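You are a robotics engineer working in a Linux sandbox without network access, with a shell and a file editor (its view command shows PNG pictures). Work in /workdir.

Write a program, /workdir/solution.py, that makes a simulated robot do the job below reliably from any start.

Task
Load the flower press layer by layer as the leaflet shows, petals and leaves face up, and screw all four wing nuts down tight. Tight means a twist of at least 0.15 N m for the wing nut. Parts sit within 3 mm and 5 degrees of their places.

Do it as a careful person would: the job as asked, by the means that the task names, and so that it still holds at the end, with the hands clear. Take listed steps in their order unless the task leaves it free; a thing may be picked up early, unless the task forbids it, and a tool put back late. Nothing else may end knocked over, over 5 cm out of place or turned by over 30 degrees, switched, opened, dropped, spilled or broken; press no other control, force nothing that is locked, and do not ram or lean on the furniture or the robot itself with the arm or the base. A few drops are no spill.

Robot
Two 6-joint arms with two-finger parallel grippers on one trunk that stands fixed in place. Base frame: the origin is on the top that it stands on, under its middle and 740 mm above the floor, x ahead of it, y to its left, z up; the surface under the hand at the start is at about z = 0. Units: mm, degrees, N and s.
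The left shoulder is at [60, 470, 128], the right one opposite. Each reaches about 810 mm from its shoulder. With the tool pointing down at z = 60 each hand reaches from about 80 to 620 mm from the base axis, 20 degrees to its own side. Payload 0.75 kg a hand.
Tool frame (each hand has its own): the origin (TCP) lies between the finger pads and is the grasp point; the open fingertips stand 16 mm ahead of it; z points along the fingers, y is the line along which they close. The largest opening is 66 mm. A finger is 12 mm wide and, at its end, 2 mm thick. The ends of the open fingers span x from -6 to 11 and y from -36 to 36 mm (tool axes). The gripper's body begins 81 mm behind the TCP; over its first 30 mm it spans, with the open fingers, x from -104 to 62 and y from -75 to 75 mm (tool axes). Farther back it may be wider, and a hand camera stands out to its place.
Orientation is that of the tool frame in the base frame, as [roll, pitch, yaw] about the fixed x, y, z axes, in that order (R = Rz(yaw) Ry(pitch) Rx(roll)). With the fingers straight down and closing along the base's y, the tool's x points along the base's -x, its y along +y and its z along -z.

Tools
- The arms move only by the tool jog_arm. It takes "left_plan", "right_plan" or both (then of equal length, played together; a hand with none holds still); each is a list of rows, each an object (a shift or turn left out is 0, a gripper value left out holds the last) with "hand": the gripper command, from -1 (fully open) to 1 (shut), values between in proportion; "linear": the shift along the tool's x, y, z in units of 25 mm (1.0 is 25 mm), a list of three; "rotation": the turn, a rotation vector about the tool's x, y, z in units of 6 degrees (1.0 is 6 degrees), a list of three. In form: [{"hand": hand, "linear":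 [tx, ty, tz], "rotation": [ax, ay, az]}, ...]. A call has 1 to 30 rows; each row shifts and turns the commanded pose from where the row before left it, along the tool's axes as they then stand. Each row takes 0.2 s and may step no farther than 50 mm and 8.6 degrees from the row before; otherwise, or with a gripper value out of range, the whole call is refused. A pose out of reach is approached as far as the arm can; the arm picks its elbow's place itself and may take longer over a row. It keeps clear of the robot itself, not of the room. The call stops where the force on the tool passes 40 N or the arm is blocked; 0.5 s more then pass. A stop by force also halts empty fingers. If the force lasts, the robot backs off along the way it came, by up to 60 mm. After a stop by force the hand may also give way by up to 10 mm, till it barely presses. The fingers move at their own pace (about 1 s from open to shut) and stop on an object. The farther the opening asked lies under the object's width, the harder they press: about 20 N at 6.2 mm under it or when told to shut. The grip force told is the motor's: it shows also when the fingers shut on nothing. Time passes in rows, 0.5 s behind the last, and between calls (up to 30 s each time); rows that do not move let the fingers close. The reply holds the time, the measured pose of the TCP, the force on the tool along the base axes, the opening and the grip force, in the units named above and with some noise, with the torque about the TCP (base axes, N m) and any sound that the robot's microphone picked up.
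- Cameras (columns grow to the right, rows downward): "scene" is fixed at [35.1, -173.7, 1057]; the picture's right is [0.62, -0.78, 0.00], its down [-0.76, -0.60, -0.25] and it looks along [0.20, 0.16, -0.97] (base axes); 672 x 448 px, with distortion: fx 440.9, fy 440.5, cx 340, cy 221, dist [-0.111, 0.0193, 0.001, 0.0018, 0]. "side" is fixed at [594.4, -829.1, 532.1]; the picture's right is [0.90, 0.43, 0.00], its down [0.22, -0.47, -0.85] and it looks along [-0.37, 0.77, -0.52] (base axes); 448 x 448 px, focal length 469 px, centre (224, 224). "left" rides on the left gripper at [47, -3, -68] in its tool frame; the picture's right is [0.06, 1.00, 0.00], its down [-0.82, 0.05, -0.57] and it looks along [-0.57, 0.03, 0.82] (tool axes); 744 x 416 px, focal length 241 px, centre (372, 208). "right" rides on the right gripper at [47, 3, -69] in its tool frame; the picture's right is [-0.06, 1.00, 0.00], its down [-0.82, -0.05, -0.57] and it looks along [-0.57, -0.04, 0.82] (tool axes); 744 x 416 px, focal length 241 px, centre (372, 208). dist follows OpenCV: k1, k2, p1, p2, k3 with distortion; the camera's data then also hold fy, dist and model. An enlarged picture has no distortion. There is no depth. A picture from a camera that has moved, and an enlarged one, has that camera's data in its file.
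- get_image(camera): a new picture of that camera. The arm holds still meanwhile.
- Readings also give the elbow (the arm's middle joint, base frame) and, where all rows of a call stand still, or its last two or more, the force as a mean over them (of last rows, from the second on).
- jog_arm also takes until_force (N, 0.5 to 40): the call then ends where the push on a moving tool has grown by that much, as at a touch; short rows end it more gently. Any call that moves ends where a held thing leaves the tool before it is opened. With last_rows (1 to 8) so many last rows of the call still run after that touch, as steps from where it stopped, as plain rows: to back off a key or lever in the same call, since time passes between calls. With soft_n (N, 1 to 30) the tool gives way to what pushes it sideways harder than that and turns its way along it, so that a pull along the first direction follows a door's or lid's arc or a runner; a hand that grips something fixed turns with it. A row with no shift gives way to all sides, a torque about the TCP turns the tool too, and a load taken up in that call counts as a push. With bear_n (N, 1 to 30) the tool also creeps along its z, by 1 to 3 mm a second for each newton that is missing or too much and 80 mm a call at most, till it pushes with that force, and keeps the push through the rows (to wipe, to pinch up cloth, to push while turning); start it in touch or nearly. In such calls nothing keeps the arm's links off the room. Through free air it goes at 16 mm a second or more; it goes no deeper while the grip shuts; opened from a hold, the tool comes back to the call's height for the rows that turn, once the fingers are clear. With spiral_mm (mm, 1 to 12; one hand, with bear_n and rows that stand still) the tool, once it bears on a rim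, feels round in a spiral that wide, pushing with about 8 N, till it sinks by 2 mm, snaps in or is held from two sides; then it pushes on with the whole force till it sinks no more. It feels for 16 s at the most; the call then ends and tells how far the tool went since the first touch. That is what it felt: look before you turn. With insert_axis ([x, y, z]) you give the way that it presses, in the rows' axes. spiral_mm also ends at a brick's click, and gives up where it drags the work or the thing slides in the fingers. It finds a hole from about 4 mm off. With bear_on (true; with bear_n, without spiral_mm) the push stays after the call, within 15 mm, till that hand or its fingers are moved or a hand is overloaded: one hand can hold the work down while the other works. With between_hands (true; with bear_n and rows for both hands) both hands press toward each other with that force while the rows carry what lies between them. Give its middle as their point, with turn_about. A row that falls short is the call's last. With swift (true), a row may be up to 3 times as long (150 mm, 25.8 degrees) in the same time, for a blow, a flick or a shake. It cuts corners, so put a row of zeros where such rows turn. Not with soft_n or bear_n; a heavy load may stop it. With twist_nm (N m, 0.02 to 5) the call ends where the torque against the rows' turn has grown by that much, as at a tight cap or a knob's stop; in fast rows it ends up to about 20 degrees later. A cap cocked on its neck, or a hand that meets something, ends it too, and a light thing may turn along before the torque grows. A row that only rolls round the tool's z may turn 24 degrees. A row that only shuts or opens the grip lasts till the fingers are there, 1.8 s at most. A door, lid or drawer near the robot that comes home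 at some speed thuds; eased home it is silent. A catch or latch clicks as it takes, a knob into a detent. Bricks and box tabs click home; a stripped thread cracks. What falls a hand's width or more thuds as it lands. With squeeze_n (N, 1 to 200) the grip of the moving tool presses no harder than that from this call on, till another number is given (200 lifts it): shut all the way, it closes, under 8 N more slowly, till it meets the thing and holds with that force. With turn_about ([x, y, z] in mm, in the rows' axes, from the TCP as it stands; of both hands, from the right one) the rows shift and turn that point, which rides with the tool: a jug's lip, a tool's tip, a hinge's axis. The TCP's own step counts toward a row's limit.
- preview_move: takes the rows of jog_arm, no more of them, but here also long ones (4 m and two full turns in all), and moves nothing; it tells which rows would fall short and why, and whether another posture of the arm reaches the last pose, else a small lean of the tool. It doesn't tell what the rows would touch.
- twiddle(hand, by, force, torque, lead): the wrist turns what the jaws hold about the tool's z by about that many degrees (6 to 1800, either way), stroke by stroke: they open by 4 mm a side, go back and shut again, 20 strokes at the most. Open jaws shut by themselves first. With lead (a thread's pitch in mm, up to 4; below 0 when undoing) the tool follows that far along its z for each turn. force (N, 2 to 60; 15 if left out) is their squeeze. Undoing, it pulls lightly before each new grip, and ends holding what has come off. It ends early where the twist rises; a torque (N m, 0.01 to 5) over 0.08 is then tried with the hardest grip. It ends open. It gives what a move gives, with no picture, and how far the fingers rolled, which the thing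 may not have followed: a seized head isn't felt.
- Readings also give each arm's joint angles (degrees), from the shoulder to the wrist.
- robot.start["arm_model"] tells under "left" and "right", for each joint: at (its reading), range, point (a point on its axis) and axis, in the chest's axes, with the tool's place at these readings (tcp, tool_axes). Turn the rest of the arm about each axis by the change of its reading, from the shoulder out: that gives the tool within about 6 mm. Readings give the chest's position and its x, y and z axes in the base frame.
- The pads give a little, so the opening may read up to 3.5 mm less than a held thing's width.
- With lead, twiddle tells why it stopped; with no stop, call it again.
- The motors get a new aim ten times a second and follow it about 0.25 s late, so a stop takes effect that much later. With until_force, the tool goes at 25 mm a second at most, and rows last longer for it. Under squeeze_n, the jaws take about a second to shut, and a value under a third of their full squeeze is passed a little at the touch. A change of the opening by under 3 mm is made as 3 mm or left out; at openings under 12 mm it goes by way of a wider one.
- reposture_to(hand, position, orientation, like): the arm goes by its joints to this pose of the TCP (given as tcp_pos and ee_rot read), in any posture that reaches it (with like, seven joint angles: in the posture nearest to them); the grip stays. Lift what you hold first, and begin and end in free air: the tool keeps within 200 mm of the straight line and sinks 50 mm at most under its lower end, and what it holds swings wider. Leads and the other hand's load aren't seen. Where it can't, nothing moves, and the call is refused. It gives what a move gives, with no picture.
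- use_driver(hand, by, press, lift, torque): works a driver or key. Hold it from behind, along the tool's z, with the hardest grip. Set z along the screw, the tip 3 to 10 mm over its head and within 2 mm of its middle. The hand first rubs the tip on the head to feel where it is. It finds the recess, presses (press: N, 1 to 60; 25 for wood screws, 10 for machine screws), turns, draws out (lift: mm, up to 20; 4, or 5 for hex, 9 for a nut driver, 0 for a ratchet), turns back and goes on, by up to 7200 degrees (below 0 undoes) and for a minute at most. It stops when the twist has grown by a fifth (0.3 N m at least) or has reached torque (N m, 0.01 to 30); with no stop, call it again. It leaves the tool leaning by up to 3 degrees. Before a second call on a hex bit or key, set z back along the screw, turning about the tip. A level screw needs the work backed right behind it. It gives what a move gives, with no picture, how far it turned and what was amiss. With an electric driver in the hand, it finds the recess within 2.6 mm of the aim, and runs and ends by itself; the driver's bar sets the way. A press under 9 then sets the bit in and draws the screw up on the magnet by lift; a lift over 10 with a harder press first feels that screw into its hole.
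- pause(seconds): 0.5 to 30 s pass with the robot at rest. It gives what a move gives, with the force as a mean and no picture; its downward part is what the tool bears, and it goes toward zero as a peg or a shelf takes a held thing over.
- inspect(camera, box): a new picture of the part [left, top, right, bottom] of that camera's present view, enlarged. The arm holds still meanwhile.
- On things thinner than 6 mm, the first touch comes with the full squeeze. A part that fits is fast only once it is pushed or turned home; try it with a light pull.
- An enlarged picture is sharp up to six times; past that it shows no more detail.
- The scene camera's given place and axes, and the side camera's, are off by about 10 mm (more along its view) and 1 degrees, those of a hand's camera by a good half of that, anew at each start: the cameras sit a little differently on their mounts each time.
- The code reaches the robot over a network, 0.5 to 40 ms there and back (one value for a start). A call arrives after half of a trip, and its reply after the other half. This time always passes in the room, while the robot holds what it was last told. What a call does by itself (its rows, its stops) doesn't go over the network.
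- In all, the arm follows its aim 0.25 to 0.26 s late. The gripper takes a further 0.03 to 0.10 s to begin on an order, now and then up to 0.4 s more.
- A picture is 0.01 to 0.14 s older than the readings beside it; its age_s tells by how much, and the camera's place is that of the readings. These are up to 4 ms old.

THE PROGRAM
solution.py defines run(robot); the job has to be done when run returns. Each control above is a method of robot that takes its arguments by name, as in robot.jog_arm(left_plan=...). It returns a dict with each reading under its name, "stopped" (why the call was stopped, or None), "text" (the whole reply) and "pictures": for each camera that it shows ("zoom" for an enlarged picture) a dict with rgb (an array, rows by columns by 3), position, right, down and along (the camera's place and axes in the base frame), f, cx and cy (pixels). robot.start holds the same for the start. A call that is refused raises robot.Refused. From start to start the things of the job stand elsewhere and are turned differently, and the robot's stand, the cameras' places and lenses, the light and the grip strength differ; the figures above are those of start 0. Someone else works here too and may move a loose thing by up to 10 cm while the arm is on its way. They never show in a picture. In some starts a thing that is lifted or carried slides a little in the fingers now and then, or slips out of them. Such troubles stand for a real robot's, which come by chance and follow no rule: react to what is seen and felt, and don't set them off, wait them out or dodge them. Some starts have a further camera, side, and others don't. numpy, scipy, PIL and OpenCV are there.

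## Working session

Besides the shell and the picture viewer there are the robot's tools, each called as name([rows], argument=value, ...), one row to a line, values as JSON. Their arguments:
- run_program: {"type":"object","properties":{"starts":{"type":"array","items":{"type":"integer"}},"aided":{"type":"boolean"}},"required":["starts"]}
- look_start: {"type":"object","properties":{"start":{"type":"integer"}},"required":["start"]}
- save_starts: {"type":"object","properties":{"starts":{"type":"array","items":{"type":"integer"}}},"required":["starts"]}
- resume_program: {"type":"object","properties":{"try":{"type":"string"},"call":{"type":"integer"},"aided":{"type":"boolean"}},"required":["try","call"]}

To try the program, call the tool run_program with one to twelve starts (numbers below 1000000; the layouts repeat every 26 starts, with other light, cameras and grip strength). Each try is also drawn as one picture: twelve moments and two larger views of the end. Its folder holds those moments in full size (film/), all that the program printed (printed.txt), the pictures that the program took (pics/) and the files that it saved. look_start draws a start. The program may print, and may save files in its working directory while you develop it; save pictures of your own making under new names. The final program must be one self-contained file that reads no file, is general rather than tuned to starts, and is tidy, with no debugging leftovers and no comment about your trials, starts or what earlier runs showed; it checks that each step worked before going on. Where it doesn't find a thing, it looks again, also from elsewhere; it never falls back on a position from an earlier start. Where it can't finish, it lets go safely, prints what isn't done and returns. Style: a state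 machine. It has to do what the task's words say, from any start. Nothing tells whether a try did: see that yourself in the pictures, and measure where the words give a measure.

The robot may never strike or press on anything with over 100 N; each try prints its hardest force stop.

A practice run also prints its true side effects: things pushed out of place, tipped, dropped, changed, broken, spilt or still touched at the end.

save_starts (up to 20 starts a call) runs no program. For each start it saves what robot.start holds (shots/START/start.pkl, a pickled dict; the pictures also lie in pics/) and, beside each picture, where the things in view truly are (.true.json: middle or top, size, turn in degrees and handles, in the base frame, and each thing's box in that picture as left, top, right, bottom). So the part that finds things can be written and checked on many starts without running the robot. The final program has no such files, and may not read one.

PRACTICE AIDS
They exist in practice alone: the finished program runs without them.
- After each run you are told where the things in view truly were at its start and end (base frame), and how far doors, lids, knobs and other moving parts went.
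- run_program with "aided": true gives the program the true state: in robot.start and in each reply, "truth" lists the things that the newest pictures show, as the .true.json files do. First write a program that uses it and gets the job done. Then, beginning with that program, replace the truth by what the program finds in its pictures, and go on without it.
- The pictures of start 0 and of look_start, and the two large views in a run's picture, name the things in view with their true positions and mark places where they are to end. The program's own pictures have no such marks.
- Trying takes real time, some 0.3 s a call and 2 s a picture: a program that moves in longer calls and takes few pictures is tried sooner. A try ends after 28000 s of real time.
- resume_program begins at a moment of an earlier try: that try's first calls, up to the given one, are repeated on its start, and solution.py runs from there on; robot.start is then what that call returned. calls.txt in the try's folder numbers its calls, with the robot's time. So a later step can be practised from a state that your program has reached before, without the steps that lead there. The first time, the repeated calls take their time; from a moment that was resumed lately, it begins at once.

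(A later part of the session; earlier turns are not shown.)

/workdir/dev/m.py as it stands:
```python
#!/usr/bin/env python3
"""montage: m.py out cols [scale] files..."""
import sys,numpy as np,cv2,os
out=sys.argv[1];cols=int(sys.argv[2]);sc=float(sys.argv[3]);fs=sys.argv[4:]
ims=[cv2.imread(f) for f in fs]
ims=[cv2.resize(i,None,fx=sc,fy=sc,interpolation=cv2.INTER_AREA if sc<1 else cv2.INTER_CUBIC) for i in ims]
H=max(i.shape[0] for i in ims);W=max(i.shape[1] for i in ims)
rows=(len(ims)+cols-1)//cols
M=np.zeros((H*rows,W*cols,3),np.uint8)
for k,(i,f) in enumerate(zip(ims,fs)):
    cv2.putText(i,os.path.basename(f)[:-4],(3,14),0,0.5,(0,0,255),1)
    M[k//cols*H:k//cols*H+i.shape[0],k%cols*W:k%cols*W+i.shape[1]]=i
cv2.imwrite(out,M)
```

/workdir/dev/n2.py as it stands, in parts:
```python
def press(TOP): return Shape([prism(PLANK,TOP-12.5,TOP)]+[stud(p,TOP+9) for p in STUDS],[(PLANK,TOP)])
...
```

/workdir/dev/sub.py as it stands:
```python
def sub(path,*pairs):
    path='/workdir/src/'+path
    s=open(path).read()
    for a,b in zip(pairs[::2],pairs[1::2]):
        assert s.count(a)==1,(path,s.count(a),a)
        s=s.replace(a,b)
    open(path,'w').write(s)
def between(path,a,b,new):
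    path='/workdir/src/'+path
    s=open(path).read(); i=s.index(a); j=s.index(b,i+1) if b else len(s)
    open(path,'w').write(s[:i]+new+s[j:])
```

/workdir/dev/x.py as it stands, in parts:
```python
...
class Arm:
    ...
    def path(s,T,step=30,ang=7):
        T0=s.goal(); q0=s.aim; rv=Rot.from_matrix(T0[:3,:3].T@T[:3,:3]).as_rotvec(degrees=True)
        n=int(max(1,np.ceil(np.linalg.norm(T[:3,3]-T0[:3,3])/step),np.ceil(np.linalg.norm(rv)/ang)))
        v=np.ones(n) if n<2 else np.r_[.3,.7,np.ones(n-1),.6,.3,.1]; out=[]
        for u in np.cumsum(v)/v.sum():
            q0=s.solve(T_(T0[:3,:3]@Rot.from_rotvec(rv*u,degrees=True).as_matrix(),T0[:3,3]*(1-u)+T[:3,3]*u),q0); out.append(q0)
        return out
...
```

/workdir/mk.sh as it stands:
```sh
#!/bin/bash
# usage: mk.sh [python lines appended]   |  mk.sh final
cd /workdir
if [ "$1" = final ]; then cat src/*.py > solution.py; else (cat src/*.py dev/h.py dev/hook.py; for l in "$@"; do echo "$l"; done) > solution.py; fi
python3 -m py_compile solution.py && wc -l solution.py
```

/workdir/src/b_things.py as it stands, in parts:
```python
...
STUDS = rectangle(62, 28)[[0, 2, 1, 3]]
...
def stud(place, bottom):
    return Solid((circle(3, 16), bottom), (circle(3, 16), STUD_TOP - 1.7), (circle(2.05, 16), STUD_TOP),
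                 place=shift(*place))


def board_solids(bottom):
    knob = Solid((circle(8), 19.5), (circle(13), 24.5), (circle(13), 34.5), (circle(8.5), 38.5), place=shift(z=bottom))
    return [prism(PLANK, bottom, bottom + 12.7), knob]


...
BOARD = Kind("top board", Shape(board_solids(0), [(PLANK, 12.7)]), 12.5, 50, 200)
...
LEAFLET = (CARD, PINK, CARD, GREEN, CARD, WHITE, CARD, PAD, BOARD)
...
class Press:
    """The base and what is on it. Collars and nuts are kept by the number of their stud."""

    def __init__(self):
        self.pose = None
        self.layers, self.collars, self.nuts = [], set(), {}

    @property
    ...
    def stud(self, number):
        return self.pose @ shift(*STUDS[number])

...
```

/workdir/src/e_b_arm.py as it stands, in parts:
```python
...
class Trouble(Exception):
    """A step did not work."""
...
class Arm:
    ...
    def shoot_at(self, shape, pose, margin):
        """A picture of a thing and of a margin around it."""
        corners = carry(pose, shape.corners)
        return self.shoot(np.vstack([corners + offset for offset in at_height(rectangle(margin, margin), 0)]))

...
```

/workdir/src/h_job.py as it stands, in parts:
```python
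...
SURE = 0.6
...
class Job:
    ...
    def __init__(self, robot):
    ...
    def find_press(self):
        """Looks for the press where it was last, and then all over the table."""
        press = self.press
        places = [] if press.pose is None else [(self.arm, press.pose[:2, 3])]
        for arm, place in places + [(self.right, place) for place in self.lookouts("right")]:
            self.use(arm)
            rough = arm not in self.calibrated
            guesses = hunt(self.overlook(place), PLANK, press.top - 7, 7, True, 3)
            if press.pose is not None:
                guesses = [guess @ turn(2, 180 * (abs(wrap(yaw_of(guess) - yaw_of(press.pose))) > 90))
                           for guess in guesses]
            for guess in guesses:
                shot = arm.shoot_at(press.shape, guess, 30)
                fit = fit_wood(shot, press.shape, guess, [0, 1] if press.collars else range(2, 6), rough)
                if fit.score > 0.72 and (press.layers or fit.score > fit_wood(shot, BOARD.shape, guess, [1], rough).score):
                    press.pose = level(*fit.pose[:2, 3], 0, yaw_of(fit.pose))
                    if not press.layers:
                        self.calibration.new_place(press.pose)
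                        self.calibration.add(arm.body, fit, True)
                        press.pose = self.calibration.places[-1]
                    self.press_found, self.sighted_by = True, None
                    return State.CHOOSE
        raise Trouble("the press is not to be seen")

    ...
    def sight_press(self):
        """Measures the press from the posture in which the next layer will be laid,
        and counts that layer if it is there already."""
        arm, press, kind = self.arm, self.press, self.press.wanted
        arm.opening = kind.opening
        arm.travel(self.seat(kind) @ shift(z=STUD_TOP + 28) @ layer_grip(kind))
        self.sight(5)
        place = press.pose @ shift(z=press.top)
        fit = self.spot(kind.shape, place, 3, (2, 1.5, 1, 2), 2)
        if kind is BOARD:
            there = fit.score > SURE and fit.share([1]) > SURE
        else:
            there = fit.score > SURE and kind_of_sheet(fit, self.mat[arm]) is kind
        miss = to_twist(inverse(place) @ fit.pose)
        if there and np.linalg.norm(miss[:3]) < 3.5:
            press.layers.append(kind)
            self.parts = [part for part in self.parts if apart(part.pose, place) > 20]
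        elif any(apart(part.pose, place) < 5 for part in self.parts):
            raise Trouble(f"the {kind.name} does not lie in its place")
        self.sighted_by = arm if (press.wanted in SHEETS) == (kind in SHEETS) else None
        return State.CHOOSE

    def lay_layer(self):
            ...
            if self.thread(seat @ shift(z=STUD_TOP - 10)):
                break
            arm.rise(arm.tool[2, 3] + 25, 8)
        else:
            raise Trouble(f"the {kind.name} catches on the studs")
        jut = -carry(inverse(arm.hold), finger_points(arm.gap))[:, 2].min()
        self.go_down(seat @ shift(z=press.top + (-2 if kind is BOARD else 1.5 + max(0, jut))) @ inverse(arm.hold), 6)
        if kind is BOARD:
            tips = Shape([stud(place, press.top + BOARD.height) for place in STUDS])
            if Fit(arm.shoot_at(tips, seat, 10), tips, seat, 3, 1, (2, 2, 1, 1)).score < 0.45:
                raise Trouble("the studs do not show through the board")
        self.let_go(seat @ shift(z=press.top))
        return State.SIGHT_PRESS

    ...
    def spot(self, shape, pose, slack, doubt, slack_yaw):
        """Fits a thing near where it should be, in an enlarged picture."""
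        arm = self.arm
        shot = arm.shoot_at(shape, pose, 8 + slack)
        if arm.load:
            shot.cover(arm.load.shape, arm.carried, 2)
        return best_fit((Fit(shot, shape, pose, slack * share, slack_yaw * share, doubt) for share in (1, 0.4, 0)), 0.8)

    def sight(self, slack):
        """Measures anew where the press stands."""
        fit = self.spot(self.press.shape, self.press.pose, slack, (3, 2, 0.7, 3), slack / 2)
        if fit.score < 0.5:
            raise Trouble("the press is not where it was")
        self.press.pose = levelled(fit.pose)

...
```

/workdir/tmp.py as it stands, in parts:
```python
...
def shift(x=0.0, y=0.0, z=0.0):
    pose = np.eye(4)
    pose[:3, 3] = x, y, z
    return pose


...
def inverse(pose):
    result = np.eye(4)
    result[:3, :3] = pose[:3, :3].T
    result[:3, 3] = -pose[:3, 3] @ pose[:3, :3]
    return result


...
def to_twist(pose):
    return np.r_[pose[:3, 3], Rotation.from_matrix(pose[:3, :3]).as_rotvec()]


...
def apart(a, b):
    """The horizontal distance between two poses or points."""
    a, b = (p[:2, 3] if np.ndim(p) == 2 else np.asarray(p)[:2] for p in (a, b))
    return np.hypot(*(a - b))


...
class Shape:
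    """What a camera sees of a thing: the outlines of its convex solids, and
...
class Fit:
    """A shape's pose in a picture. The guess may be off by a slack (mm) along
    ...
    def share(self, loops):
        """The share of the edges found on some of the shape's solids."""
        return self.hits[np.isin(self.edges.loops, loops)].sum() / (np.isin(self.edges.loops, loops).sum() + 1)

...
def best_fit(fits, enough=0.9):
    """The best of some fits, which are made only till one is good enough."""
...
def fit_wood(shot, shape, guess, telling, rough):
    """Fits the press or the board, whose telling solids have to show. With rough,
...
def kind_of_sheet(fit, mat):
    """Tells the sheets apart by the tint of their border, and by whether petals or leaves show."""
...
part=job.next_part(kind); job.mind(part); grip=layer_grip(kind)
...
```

```bash
cd /workdir && head -30 runs/039_start8/trace.txt | cut -c1-170; R=runs/039_start8/ov; python3 dev/m.py v/a.jpg 3 0.8 $(ls $R/* | awk -F/ '{n=substr($4,1,4)+0; if(n>=452&&n<=472) print}' | head -9); grep -E '^(45[0-9]|46[0-5]) ' runs/039_start8/log.txt | cut -c1-200
```

```text
[431 772s] == SIGHT_PRESS right L8 C0 N0 (271.2 -56.2 -0.1 y149.3 t0.0)
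    [433] sight press s=0.87 n=292 (272.3 -57.0 -0.3 y148.9 t0.2) 
    [434] sight_press top_board s=0.01 n=543 (273.4 -54.7 44.9 y148.9 t0.1) 
[434 778s] == LAY_LAYER right L8 C0 N0 (272.3 -57.0 -0.3 y148.9 t0.0)
    [437] pick top_board s=0.98 n=554 (545.7 -324.9 3.1 y137.0 t0.2) 
    [444] pick top_board s=0.97 n=536 (545.8 -325.1 3.0 y137.0 t0.4) 
    [449] check_load top_board s=0.98 n=464 (537.7 -325.4 6.0 y137.2 t0.9) 
    [454] check_load top_board s=0.94 n=464 (271.5 -59.7 102.6 y-31.8 t1.6) 
    [457] check_load top_board s=0.93 n=464 (272.3 -57.2 80.6 y-31.0 t0.2) 
    [459] check_load top_board s=0.94 n=464 (272.6 -57.2 62.4 y-31.2 t0.3) 
    [461] lay_layer press s=0.53 n=86 (273.0 -57.3 -0.7 y-30.9 t0.2) 
[462 832s] == SIGHT_PRESS right L8 C0 N0 (272.3 -57.0 -0.3 y148.9 t0.0)
    [465] sight press s=0.25 n=293 (272.1 -57.2 -0.2 y148.9 t0.4) 
[465 834s] !! TROUBLE the press is not where it was
[465 834s] == RECOVER right L8 C0 N0 (272.3 -57.0 -0.3 y148.9 t0.0)
[467 837s] == FIND_PRESS right L8 C0 N0 (272.3 -57.0 -0.3 y148.9 t0.0)
    [470] find_press press s=0.65 n=502 (269.8 -55.6 1.7 y149.3 t0.7) 
    [471] find_press press s=0.30 n=541 (297.3 -106.5 0.9 y58.6 t0.1) 
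    [472] find_press press s=0.31 n=404 (267.7 145.0 0.8 y-178.4 t0.2) 
    [475] find_press press s=0.45 n=362 (277.6 -58.4 1.8 y148.9 t1.8) 
    [476] find_press press s=0.19 n=472 (288.2 -107.7 -0.6 y59.0 t0.2) 
    [477] find_press press s=0.23 n=471 (324.0 -48.3 -1.5 y-121.0 t0.6) 
    [480] find_press press s=0.64 n=534 (270.9 -56.7 0.2 y149.2 t0.1) 
    [481] find_press press s=0.14 n=533 (258.8 -49.8 1.8 y149.2 t0.1) 
    [482] find_press press s=0.21 n=441 (297.4 -94.9 0.1 y-120.8 t0.2) 
    [485] find_press press s=0.07 n=395 (558.8 -128.2 0.5 y97.1 t0.3) 
    [486] find_press press s=0.10 n=400 (423.2 136.8 -0.4 y-173.7 t0.1) 
    [487] find_press press s=0.29 n=388 (583.6 -162.5 -1.6 y88.0 t0.3) 
    [490] find_press press s=0.23 n=387 (572.4 -141.8 -0.3 y87.9 t0.9) 
    [491] find_press press s=0.23 n=383 (584.6 -108.3 -0.2 y93.1 t0.2) 
450 jog_arm 809.9 right 7 {} [536.3, -331.9, 152.1] [14.6, 23.7, 0.0, 71.8, 4.1, 78.2, 142.8] [2.0, 1.4, -6.3] [0.01, -0.15, 0.02] 24.8 33.1
451 jog_arm 814.6 right 21 {} [432.4, -166.4, 161.5] [38.8, 27.6, 0.0, 63.5, 1.1, 92.1, 72.2] [-7.6, -5.3, -3.8] [0.18, -0.05, 0.01] 24.8 32.7
452 jog_arm 819.4 right 21 {} [277.0, -59.1, 162.6] [62.9, 32.9, 0.0, 55.5, -1.9, 105.5, 1.5] [-5.0, -9.8, -4.8] [0.21, -0.1, 0.0] 24.8 32.7
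453 jog_arm 821.1 right 6 {} [277.2, -57.9, 134.8] [63.0, 32.9, 0.0, 60.7, -2.0, 100.0, 1.4] [1.1, 1.1, 2.6] [-0.21, 0.2, -0.01] 24.8 32.9
454 inspect 821.1 right 0 {}      
455 jog_arm 823.6 right 9 {} [277.9, -55.5, 113.9] [63.3, 32.5, 0.0, 65.2, -2.6, 94.1, 1.2] [0.2, 2.0, 2.7] [-0.24, 0.2, -0.04] 24.8 32.8
456 jog_arm 825.9 right 9 {} [277.3, -56.0, 113.0] [63.4, 32.8, 0.0, 64.8, -2.6, 94.7, 1.0] [1.4, 1.4, 1.6] [-0.21, 0.14, 0.01] 24.8 33.2
457 inspect 825.9 right 0 {}      
458 jog_arm 828.2 right 8 {} [277.5, -56.2, 94.8] [63.4, 33.5, 0.0, 67.1, -2.6, 91.7, 1.2] [1.4, 1.7, 2.3] [-0.23, 0.11, -0.03] 24.8 33.2
459 inspect 828.2 right 0 {}      
460 jog_arm 830.3 right 7 {} [276.9, -56.9, 75.7] [63.4, 34.1, 0.0, 69.8, -2.6, 88.3, 1.3] [1.3, 3.4, 4.3] [-0.26, 0.09, 0.01] 24.8 33.7
461 inspect 830.3 right 0 {}      
462 jog_arm 831.5 right 1 {} [276.7, -57.0, 75.3] [63.4, 34.1, 0.0, 69.8, -2.5, 88.3, 1.3] [0.5, 0.4, 2.6] [-0.13, -0.06, 0.04] 50.0 0.0
463 jog_arm 832.9 right 4 {} [275.5, -58.4, 90.6] [63.4, 34.2, 0.0, 67.0, -2.5, 92.7, 1.2] [-0.8, -1.6, -4.1] [0.22, -0.09, 0.02] 50.0 0.1
464 jog_arm 834.4 right 5 {} [274.9, -58.0, 117.8] [63.5, 34.3, 0.0, 61.9, -2.3, 99.0, 1.2] [-0.9, -0.7, -4.9] [0.22, -0.2, 0.0] 50.0 0.1
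465 inspect 834.4 right 0 {}      
```

View /workdir/v/a.jpg

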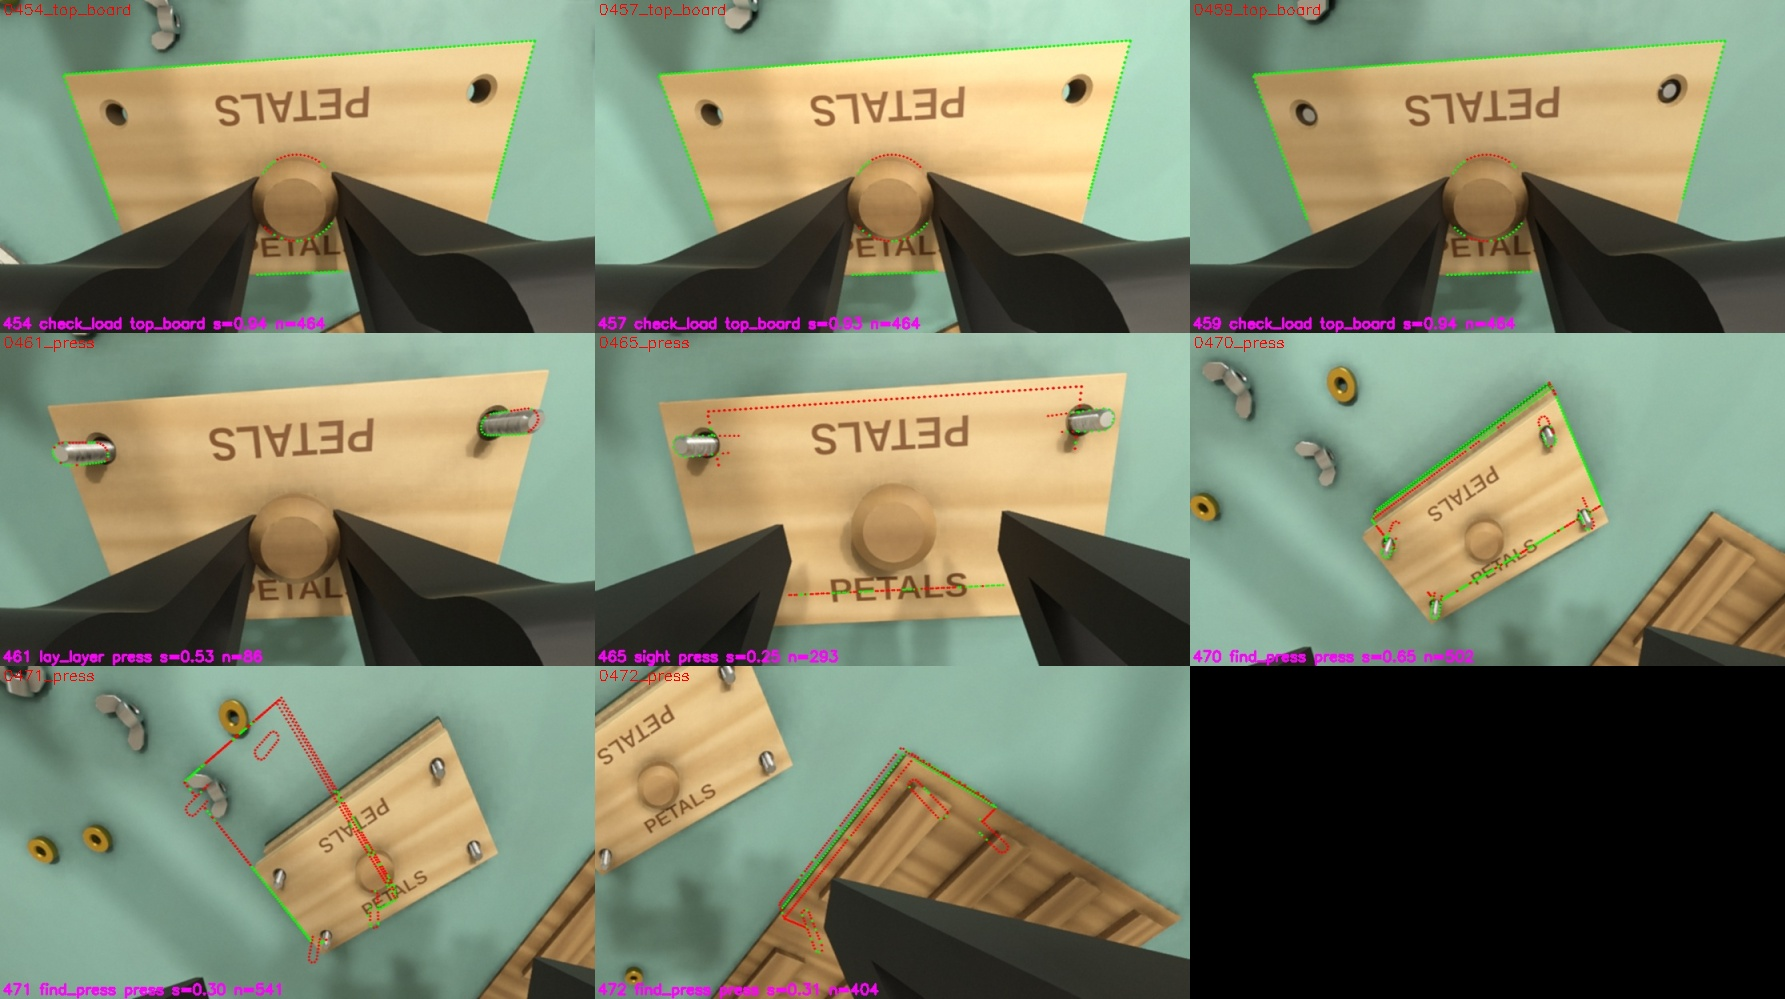

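```bash
cd /workdir && python3 - <<'EOF'
import sys; sys.path.insert(0,'dev')
from sub import *
sub('b_things.py','''    def __init__(self):
        self.pose = None
        self.layers, self.collars, self.nuts = [], set(), {}
''','''    def __init__(self, layers=()):
        self.pose = None
        self.layers, self.collars, self.nuts = list(layers), set(), {}
''')
sub('h_job.py','''                fit = fit_wood(shot, press.shape, guess, [0, 1] if press.collars else range(2, 6), rough)
''','''                fit = fit_wood(shot, press.shape, guess, [0, 1] if press.collars else range(2, 6), rough)
                if press.wanted is BOARD:
                    closed = fit_wood(shot, Press(LEAFLET).shape, guess, [6, 7], rough)
                    if closed.score > max(0.72, fit.score):
                        fit = closed
                        press.layers.append(BOARD)
''')
between('h_job.py','        self.sight(5)\n        place = press.pose @ shift(z=press.top)\n','        self.sighted_by = arm if','''        bottom = press.top
        fit = self.spot(kind.shape, press.pose @ shift(z=bottom), 5, (2, 1.5, 1, 2), 2)
        if fit.score > SURE and (fit.share([1]) > 0.4 if kind is BOARD else kind_of_sheet(fit, self.mat[arm]) is kind):
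            press.layers.append(kind)
        self.sight(5)
        place = press.pose @ shift(z=bottom)
        if press.top > bottom and np.linalg.norm(to_twist(inverse(place) @ fit.pose)[:3]) > 3.5:
            press.layers.pop()
        if press.top > bottom:
            self.parts = [part for part in self.parts if apart(part.pose, place) > 20]
        elif any(apart(part.pose, place) < 5 for part in self.parts):
            raise Trouble(f"the {kind.name} does not lie in its place")
''')
sub('h_job.py','''            tips = Shape([stud(place, press.top + BOARD.height) for place in STUDS])
            if Fit(arm.shoot_at(tips, seat, 10), tips, seat, 3, 1, (2, 2, 1, 1)).score < 0.45:
''','''            tips = Shape([stud(place, press.top + BOARD.height) for place in STUDS], [], board_solids(press.top))
            shot = arm.shoot_at(tips, seat, 10)
            if best_fit(Fit(shot, tips, seat, slack, 0, (2, 2, 1, 1)) for slack in (0, 3)).score < 0.45:
''')
EOF
./mk.sh 'RESUME="/workdir/runs/039_start8/st/0462_SIGHT_PRESS.pkl"' 'STOP_AT=lambda j: len(j.troubles)>2'
```

```text
2010 solution.py
```

resume_program(try="039_start8", call=462, aided=true)

```text
start 8: the program ran to its end; ended at 1068 s after 174 calls; force stops 0; side effects: none; picture: runs/040_start8/film.png
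truly, at the start (base frame, mm): press base middle [286.0, -48.0, 37.0], turned -14.0 degrees; press card middle [259.0, 142.0, 18.0], turned 0.0 degrees; blotter middle [432.0, 237.0, 17.0], turned 0.0 degrees; press card middle [256.0, 232.0, 18.0], turned 2.0 degrees; blotter middle [427.0, 417.0, 17.0], turned 3.0 degrees; press card middle [253.0, 322.0, 18.0], turned 3.0 degrees; blotter middle [435.0, 147.0, 17.0], turned 3.0 degrees; press card middle [251.0, 412.0, 18.0], turned 0.0 degrees; press pad middle [429.0, 327.0, 19.0], turned 2.0 degrees; top board middle [541.0, -328.0, 19.0], turned 137.0 degrees; collar middle [479.0, 22.0, 5.0], turned -23.0 degrees; collar middle [396.0, -289.0, 5.0], turned -84.0 degrees; collar middle [244.0, -176.0, 5.0], turned 137.0 degrees; collar middle [367.0, -250.0, 5.0], turned 50.0 degrees; wing nut middle [303.0, -144.0, 7.0], turned 99.0 degrees; wing nut middle [277.0, -239.0, 7.0], turned 60.0 degrees
truly, at the end (base frame, mm): press base middle [266.0, -60.0, 37.0], turned -28.0 degrees; press card middle [267.0, -59.0, 23.0], turned 152.0 degrees; blotter middle [267.0, -59.0, 26.0], turned -28.0 degrees; press card middle [266.0, -60.0, 28.0], turned 152.0 degrees; blotter middle [266.0, -60.0, 31.0], turned -28.0 degrees; press card middle [267.0, -60.0, 33.0], turned 152.0 degrees; blotter middle [267.0, -59.0, 35.0], turned -28.0 degrees; press card middle [268.0, -59.0, 38.0], turned 152.0 degrees; press pad middle [267.0, -61.0, 42.0], turned -28.0 degrees; top board middle [266.0, -61.0, 63.0], turned -28.0 degrees; collar middle [478.0, 31.0, 9.0], turned -42.0 degrees; collar middle [199.0, -57.0, 61.0], turned -22.0 degrees; collar middle [224.0, -7.0, 61.0], turned -178.0 degrees; collar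 middle [308.0, -114.0, 61.0], turned 112.0 degrees; wing nut middle [295.0, -178.0, 7.0], turned 51.0 degrees; wing nut middle [277.0, -239.0, 7.0], turned 60.0 degrees
[546] SET_COLLAR: the collar catches on the stud
[605] SET_COLLAR: no collar is to be seen
[636] SET_COLLAR: no collar is to be seen
stop at RECOVER 636 1067.7
calls 636 time 1067.7
```

```bash
cd /workdir && sed -n '1,/^\[605/p' runs/040_start8/trace.txt | grep -v -E 'fit_small_part|find_board' | cut -c1-420; grep -E '^(5[23][0-9]|54[0-9]|55[0-6]) ' runs/040_start8/log.txt | cut -c1-180
```

```text
[462 832s] == SIGHT_PRESS right L8 C0 N0 (272.3 -57.0 -0.3 y148.9 t0.0)
    [465] sight_press top_board s=0.98 n=542 (272.0 -57.4 43.5 y148.8 t0.5) 
    [466] sight press s=0.93 n=321 (272.3 -57.7 -1.6 y148.7 t0.5) 
[466 834s] == SET_COLLAR right L9 C0 N0 (272.3 -57.7 -1.6 y148.7 t0.0)
    [469] pick collar s=0.74 n=217 (247.4 -175.1 0.0 y-0.0 t0.4) 
    [471] pick collar s=0.87 n=310 (247.4 -175.1 0.3 y-0.0 t0.5) 
    [476] check_load collar s=0.98 n=184 (245.1 -179.3 10.8 y0.0 t1.4) 
    [479] check_load collar s=0.96 n=188 (231.7 -6.8 102.3 y43.5 t0.4) 
    [480] sight press s=0.87 n=216 (271.7 -57.9 -1.5 y148.8 t0.2) 
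    [488] check_load collar s=0.97 n=191 (232.9 -1.6 60.8 y43.9 t0.5) 
    [491] set_collar collar s=0.93 n=317 (232.2 -0.6 55.7 y148.8 t0.4) 
[491 871s] == SET_COLLAR right L9 C1 N0 (271.7 -57.9 -1.5 y148.8 t0.0)
    [495] pick collar s=0.72 n=257 (370.7 -248.5 1.7 y-0.0 t0.3) 
    [499] pick collar s=0.84 n=355 (370.8 -248.9 2.2 y0.0 t0.3) 
    [504] check_load collar s=0.98 n=210 (366.0 -252.9 11.8 y0.0 t1.4) 
    [507] check_load collar s=0.98 n=178 (306.2 -118.6 103.4 y58.3 t0.6) 
    [508] sight press s=0.83 n=347 (272.7 -56.3 -1.6 y148.8 t0.6) 
    [512] check_load collar s=0.92 n=177 (310.9 -112.6 59.7 y59.1 t0.3) 
    [515] set_collar collar s=0.92 n=306 (310.6 -112.3 56.9 y148.8 t0.3) 
[515 906s] == SET_COLLAR right L9 C2 N0 (272.7 -56.3 -1.6 y148.8 t0.0)
    [519] pick collar s=0.76 n=225 (482.4 24.2 2.2 y0.0 t0.2) 
    [521] pick collar s=0.93 n=326 (482.3 23.8 2.7 y-0.0 t0.2) 
    [526] check_load collar s=0.97 n=209 (480.4 18.3 2.6 y-0.2 t0.2) 
    [529] check_load collar s=0.95 n=204 (204.2 -50.6 96.6 y-1.6 t1.5) 
    [530] sight press s=0.79 n=419 (272.5 -56.9 -2.1 y148.9 t1.0) 
    [534] check_load collar s=0.91 n=195 (204.9 -49.5 63.9 y-1.7 t14.3) 
    [540] check_load collar s=0.72 n=314 (207.1 -41.8 69.2 y-4.7 t29.3) 
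    [545] check_load collar s=0.74 n=272 (209.0 -44.2 67.2 y-1.0 t2.2) 
[546 956s] !! TROUBLE the collar catches on the stud
[546 956s] == RECOVER right L9 C2 N0 (272.5 -56.9 -2.1 y148.9 t0.0)
[553 969s] == FIND_PRESS right L9 C2 N0 (272.5 -56.9 -2.1 y148.9 t0.0)
    [557] find_press press s=0.94 n=489 (269.8 -58.8 -2.3 y152.2 t0.9) 
[557 974s] == SURVEY right L9 C2 N0 (270.0 -58.9 0.0 y152.1 t0.0)
[582 999s] parts wing nut(210.1 -322.1 7.0 y7.8 t86.0) wing nut(272.2 -232.2 7.0 y60.2 t89.4) wing nut(296.4 -297.8 7.0 y-79.3 t91.7) collar(400.6 -286.6 -0.4 y0.0 t0.1)
[582 999s] == SET_COLLAR right L9 C2 N0 (270.0 -58.9 0.0 y152.1 t0.0)
    [584] pick collar s=0.72 n=262 (400.0 -287.0 1.7 y0.0 t0.2) 
    [587] pick collar s=0.85 n=355 (400.0 -287.1 2.2 y0.0 t0.3) 
    [592] check_load collar s=0.98 n=215 (394.7 -289.6 11.6 y0.1 t1.6) 
    [595] check_load collar s=0.95 n=184 (200.3 -58.7 103.6 y61.7 t0.5) 
    [596] sight press s=0.67 n=321 (270.0 -60.2 -1.6 y152.1 t0.9) 
    [602] check_load collar s=0.95 n=184 (202.2 -56.2 59.6 y61.9 t0.5) 
    [605] set_collar collar s=0.91 n=305 (201.9 -56.0 55.5 y152.1 t0.3) 
[605 1035s] == SET_COLLAR right L9 C3 N0 (270.0 -60.2 -1.6 y152.1 t0.0)
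520 jog_arm 914.4 right 9 {} [478.1, 20.4, 31.9] [51.1, 47.2, 0.0, 58.7, -6.8, 45.8, 5.2] [-0.2, 0.7, 3.2] [-0.13, -0.01, -0.02] 38.1 0.0
521 inspect 914.4 right 0 {}      
522 jog_arm 916.2 right 6 {} [477.9, 20.6, 14.9] [51.0, 48.4, 0.0, 59.6, -6.8, 43.8, 4.9] [1.9, 2.1, 3.4] [-0.17, 0.18, -0.03] 38.1 0.0
523 jog_arm 916.9 right 1 {} [477.8, 20.5, 14.6] [51.0, 48.4, 0.0, 59.6, -6.8, 43.7, 4.9] [1.3, 1.1, 1.5] [0.16, -0.08, -0.02] 38.1 0.1
524 jog_arm 919.1 right 1 {'squeeze_n': 12} [479.8, 17.9, 14.3] [50.7, 48.4, 0.0, 59.6, -6.5, 44.0, 4.5] [-0.2, -1.9, 2.5] [-0.01, 0.03, -0.05] 17.0 9.9
525 jog_arm 920.6 right 5 {} [475.9, 15.2, 14.4] [50.8, 48.4, 0.0, 59.1, -6.4, 46.2, 4.6] [-0.1, -1.0, -5.3] [0.15, -0.25, 0.05] 17.0 10.0
526 inspect 920.6 right 0 {}      
527 jog_arm 921.9 right 3 {} [474.5, 15.6, 34.8] [51.1, 47.1, 0.0, 57.4, -6.7, 49.7, 4.8] [0.6, 1.2, -5.5] [0.21, -0.23, 0.06] 17.0 9.7
528 jog_arm 925.4 right 15 {} [204.0, -53.3, 113.3] [78.7, 7.1, 0.0, 108.0, -24.2, 46.4, 44.2] [2.0, 9.5, -0.8] [-0.2, 0.08, -0.17] 17.0 10.1
529 inspect 925.4 right 0 {}      
530 inspect 925.4 right 0 {}      
531 jog_arm 928.0 right 9 {} [202.5, -50.6, 104.4] [78.9, 6.9, 0.0, 110.9, -26.8, 41.1, 47.5] [-0.3, 2.1, 3.1] [-0.26, 0.06, -0.11] 17.0 9.7
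532 jog_arm 930.3 right 9 {} [203.7, -52.0, 96.6] [78.9, 8.2, 0.0, 110.6, -26.8, 41.7, 47.5] [0.2, 1.0, 3.6] [-0.21, 0.07, -0.13] 17.0 9.7
533 jog_arm 932.6 right 9 {} [204.7, -51.3, 77.2] [78.5, 9.9, 0.0, 112.4, -28.5, 38.0, 48.8] [-0.5, 1.0, 6.3] [-0.22, 0.0, -0.16] 17.0 9.7
534 inspect 932.6 right 0 {}      
535 jog_arm 934.8 right 7 {} [203.9, -56.1, 96.3] [78.7, 8.2, 0.0, 110.2, -25.9, 43.5, 45.5] [0.9, -0.2, -5.9] [0.24, -0.08, 0.11] 17.0 10.2
536 jog_arm 937.3 right 10 {} [200.7, -50.3, 93.0] [82.9, 6.0, 0.0, 121.2, -59.0, 30.9, 80.1] [-0.6, 1.1, 3.9] [-0.17, -0.04, -0.22] 17.0 10.2
537 jog_arm 939.7 right 9 {} [200.6, -51.4, 93.0] [82.9, 5.7, 0.0, 121.8, -59.8, 30.5, 80.8] [-0.8, 1.7, 4.4] [-0.1, -0.04, -0.23] 17.0 9.9
538 jog_arm 942.0 right 9 {} [200.6, -50.7, 90.5] [83.0, 6.1, 0.0, 121.7, -60.3, 30.7, 81.8] [-0.7, 2.6, 3.4] [-0.14, -0.06, -0.24] 17.0 10.1
539 jog_arm 944.2 right 8 {} [202.3, -47.7, 82.6] [82.8, 7.4, 0.0, 122.5, -65.7, 28.9, 86.9] [0.6, 2.4, 9.5] [-0.09, -0.11, -0.2] 17.0 9.9
540 inspect 944.2 right 0 {}      
541 jog_arm 946.6 right 8 {} [200.3, -55.6, 103.2] [82.7, 4.1, 0.0, 120.7, -53.7, 32.6, 73.5] [0.3, 0.1, -6.6] [0.2, 0.03, 0.25] 17.0 9.6
542 jog_arm 949.0 right 9 {} [200.4, -53.4, 94.7] [83.3, 5.6, 0.0, 121.4, -58.6, 32.1, 79.1] [-0.5, 0.6, 3.3] [-0.17, -0.05, -0.24] 17.0 9.7
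543 jog_arm 951.3 right 9 {} [199.5, -52.4, 92.9] [83.4, 5.9, 0.0, 121.3, -59.1, 32.0, 79.8] [-0.6, 0.9, 4.0] [-0.15, -0.03, -0.27] 17.0 10.1
544 jog_arm 953.5 right 8 {} [200.7, -49.2, 77.8] [83.3, 8.2, 0.0, 122.3, -65.0, 30.1, 86.2] [0.4, 2.1, 6.6] [-0.13, -0.09, -0.2] 17.0 9.2
545 inspect 953.5 right 0 {}      
546 jog_arm 955.7 right 7 {} [197.9, -56.4, 96.8] [83.5, 5.0, 0.0, 120.8, -54.9, 33.5, 75.0] [0.8, -0.1, -6.1] [0.15, 0.04, 0.23] 17.0 9.5
547 jog_arm 957.0 right 3 {} [197.8, -55.5, 112.6] [83.5, 3.4, 0.0, 119.4, -51.4, 35.3, 70.6] [0.6, 0.3, -5.9] [0.18, 0.05, 0.18] 17.0 9.9
548 jog_arm 960.1 right 13 {} [473.2, 15.8, 106.1] [51.3, 42.4, 0.0, 52.7, -6.4, 57.3, 4.2] [-10.2, -12.4, -2.1] [0.03, -0.14, 0.01] 17.0 10.3
549 jog_arm 962.1 right 7 {} [474.2, 17.8, 36.9] [51.2, 46.0, 0.0, 59.7, -7.0, 46.4, 5.3] [2.2, 2.6, 3.8] [-0.19, 0.18, -0.04] 17.0 9.7
550 jog_arm 964.4 right 9 {} [476.1, 21.1, 29.9] [51.2, 47.1, 0.0, 59.2, -6.8, 45.3, 5.2] [1.4, 1.6, 4.2] [-0.16, 0.22, 0.0] 17.0 10.4
551 jog_arm 966.4 right 7 {} [475.5, 20.2, 15.0] [51.2, 48.0, 0.0, 60.3, -6.9, 43.5, 5.3] [1.4, 2.3, 3.7] [-0.16, 0.17, -0.07] 17.0 10.0
552 jog_arm 967.3 right 1 {} [470.2, 24.8, 14.2] [51.8, 48.1, 0.0, 60.3, -6.7, 43.5, 5.0] [-3.9, -2.5, 6.0] [-0.13, 0.0, -0.02] 37.8 0.1
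553 jog_arm 969.4 right 8 {} [477.3, 16.2, 113.3] [51.0, 44.8, 0.0, 46.5, -5.8, 62.9, 3.3] [0.5, 1.1, -5.9] [0.25, -0.12, 0.03] 37.8 0.0
554 jog_arm 970.6 right 3 {} [478.2, 17.3, 125.8] [51.0, 44.9, 0.0, 44.1, -5.8, 64.8, 3.2] [-1.3, -0.9, -4.8] [0.16, -0.21, 0.02] 65.9 0.0
555 jog_arm 974.4 right 16 {} [215.7, -89.7, 311.6] [72.2, 9.1, 0.0, 62.8, -9.5, 102.7, 36.9] [3.9, 10.2, 5.3] [0.29, 0.0, 0.11] 65.9 0.1
556 inspect 974.4 right 0 {}      
```

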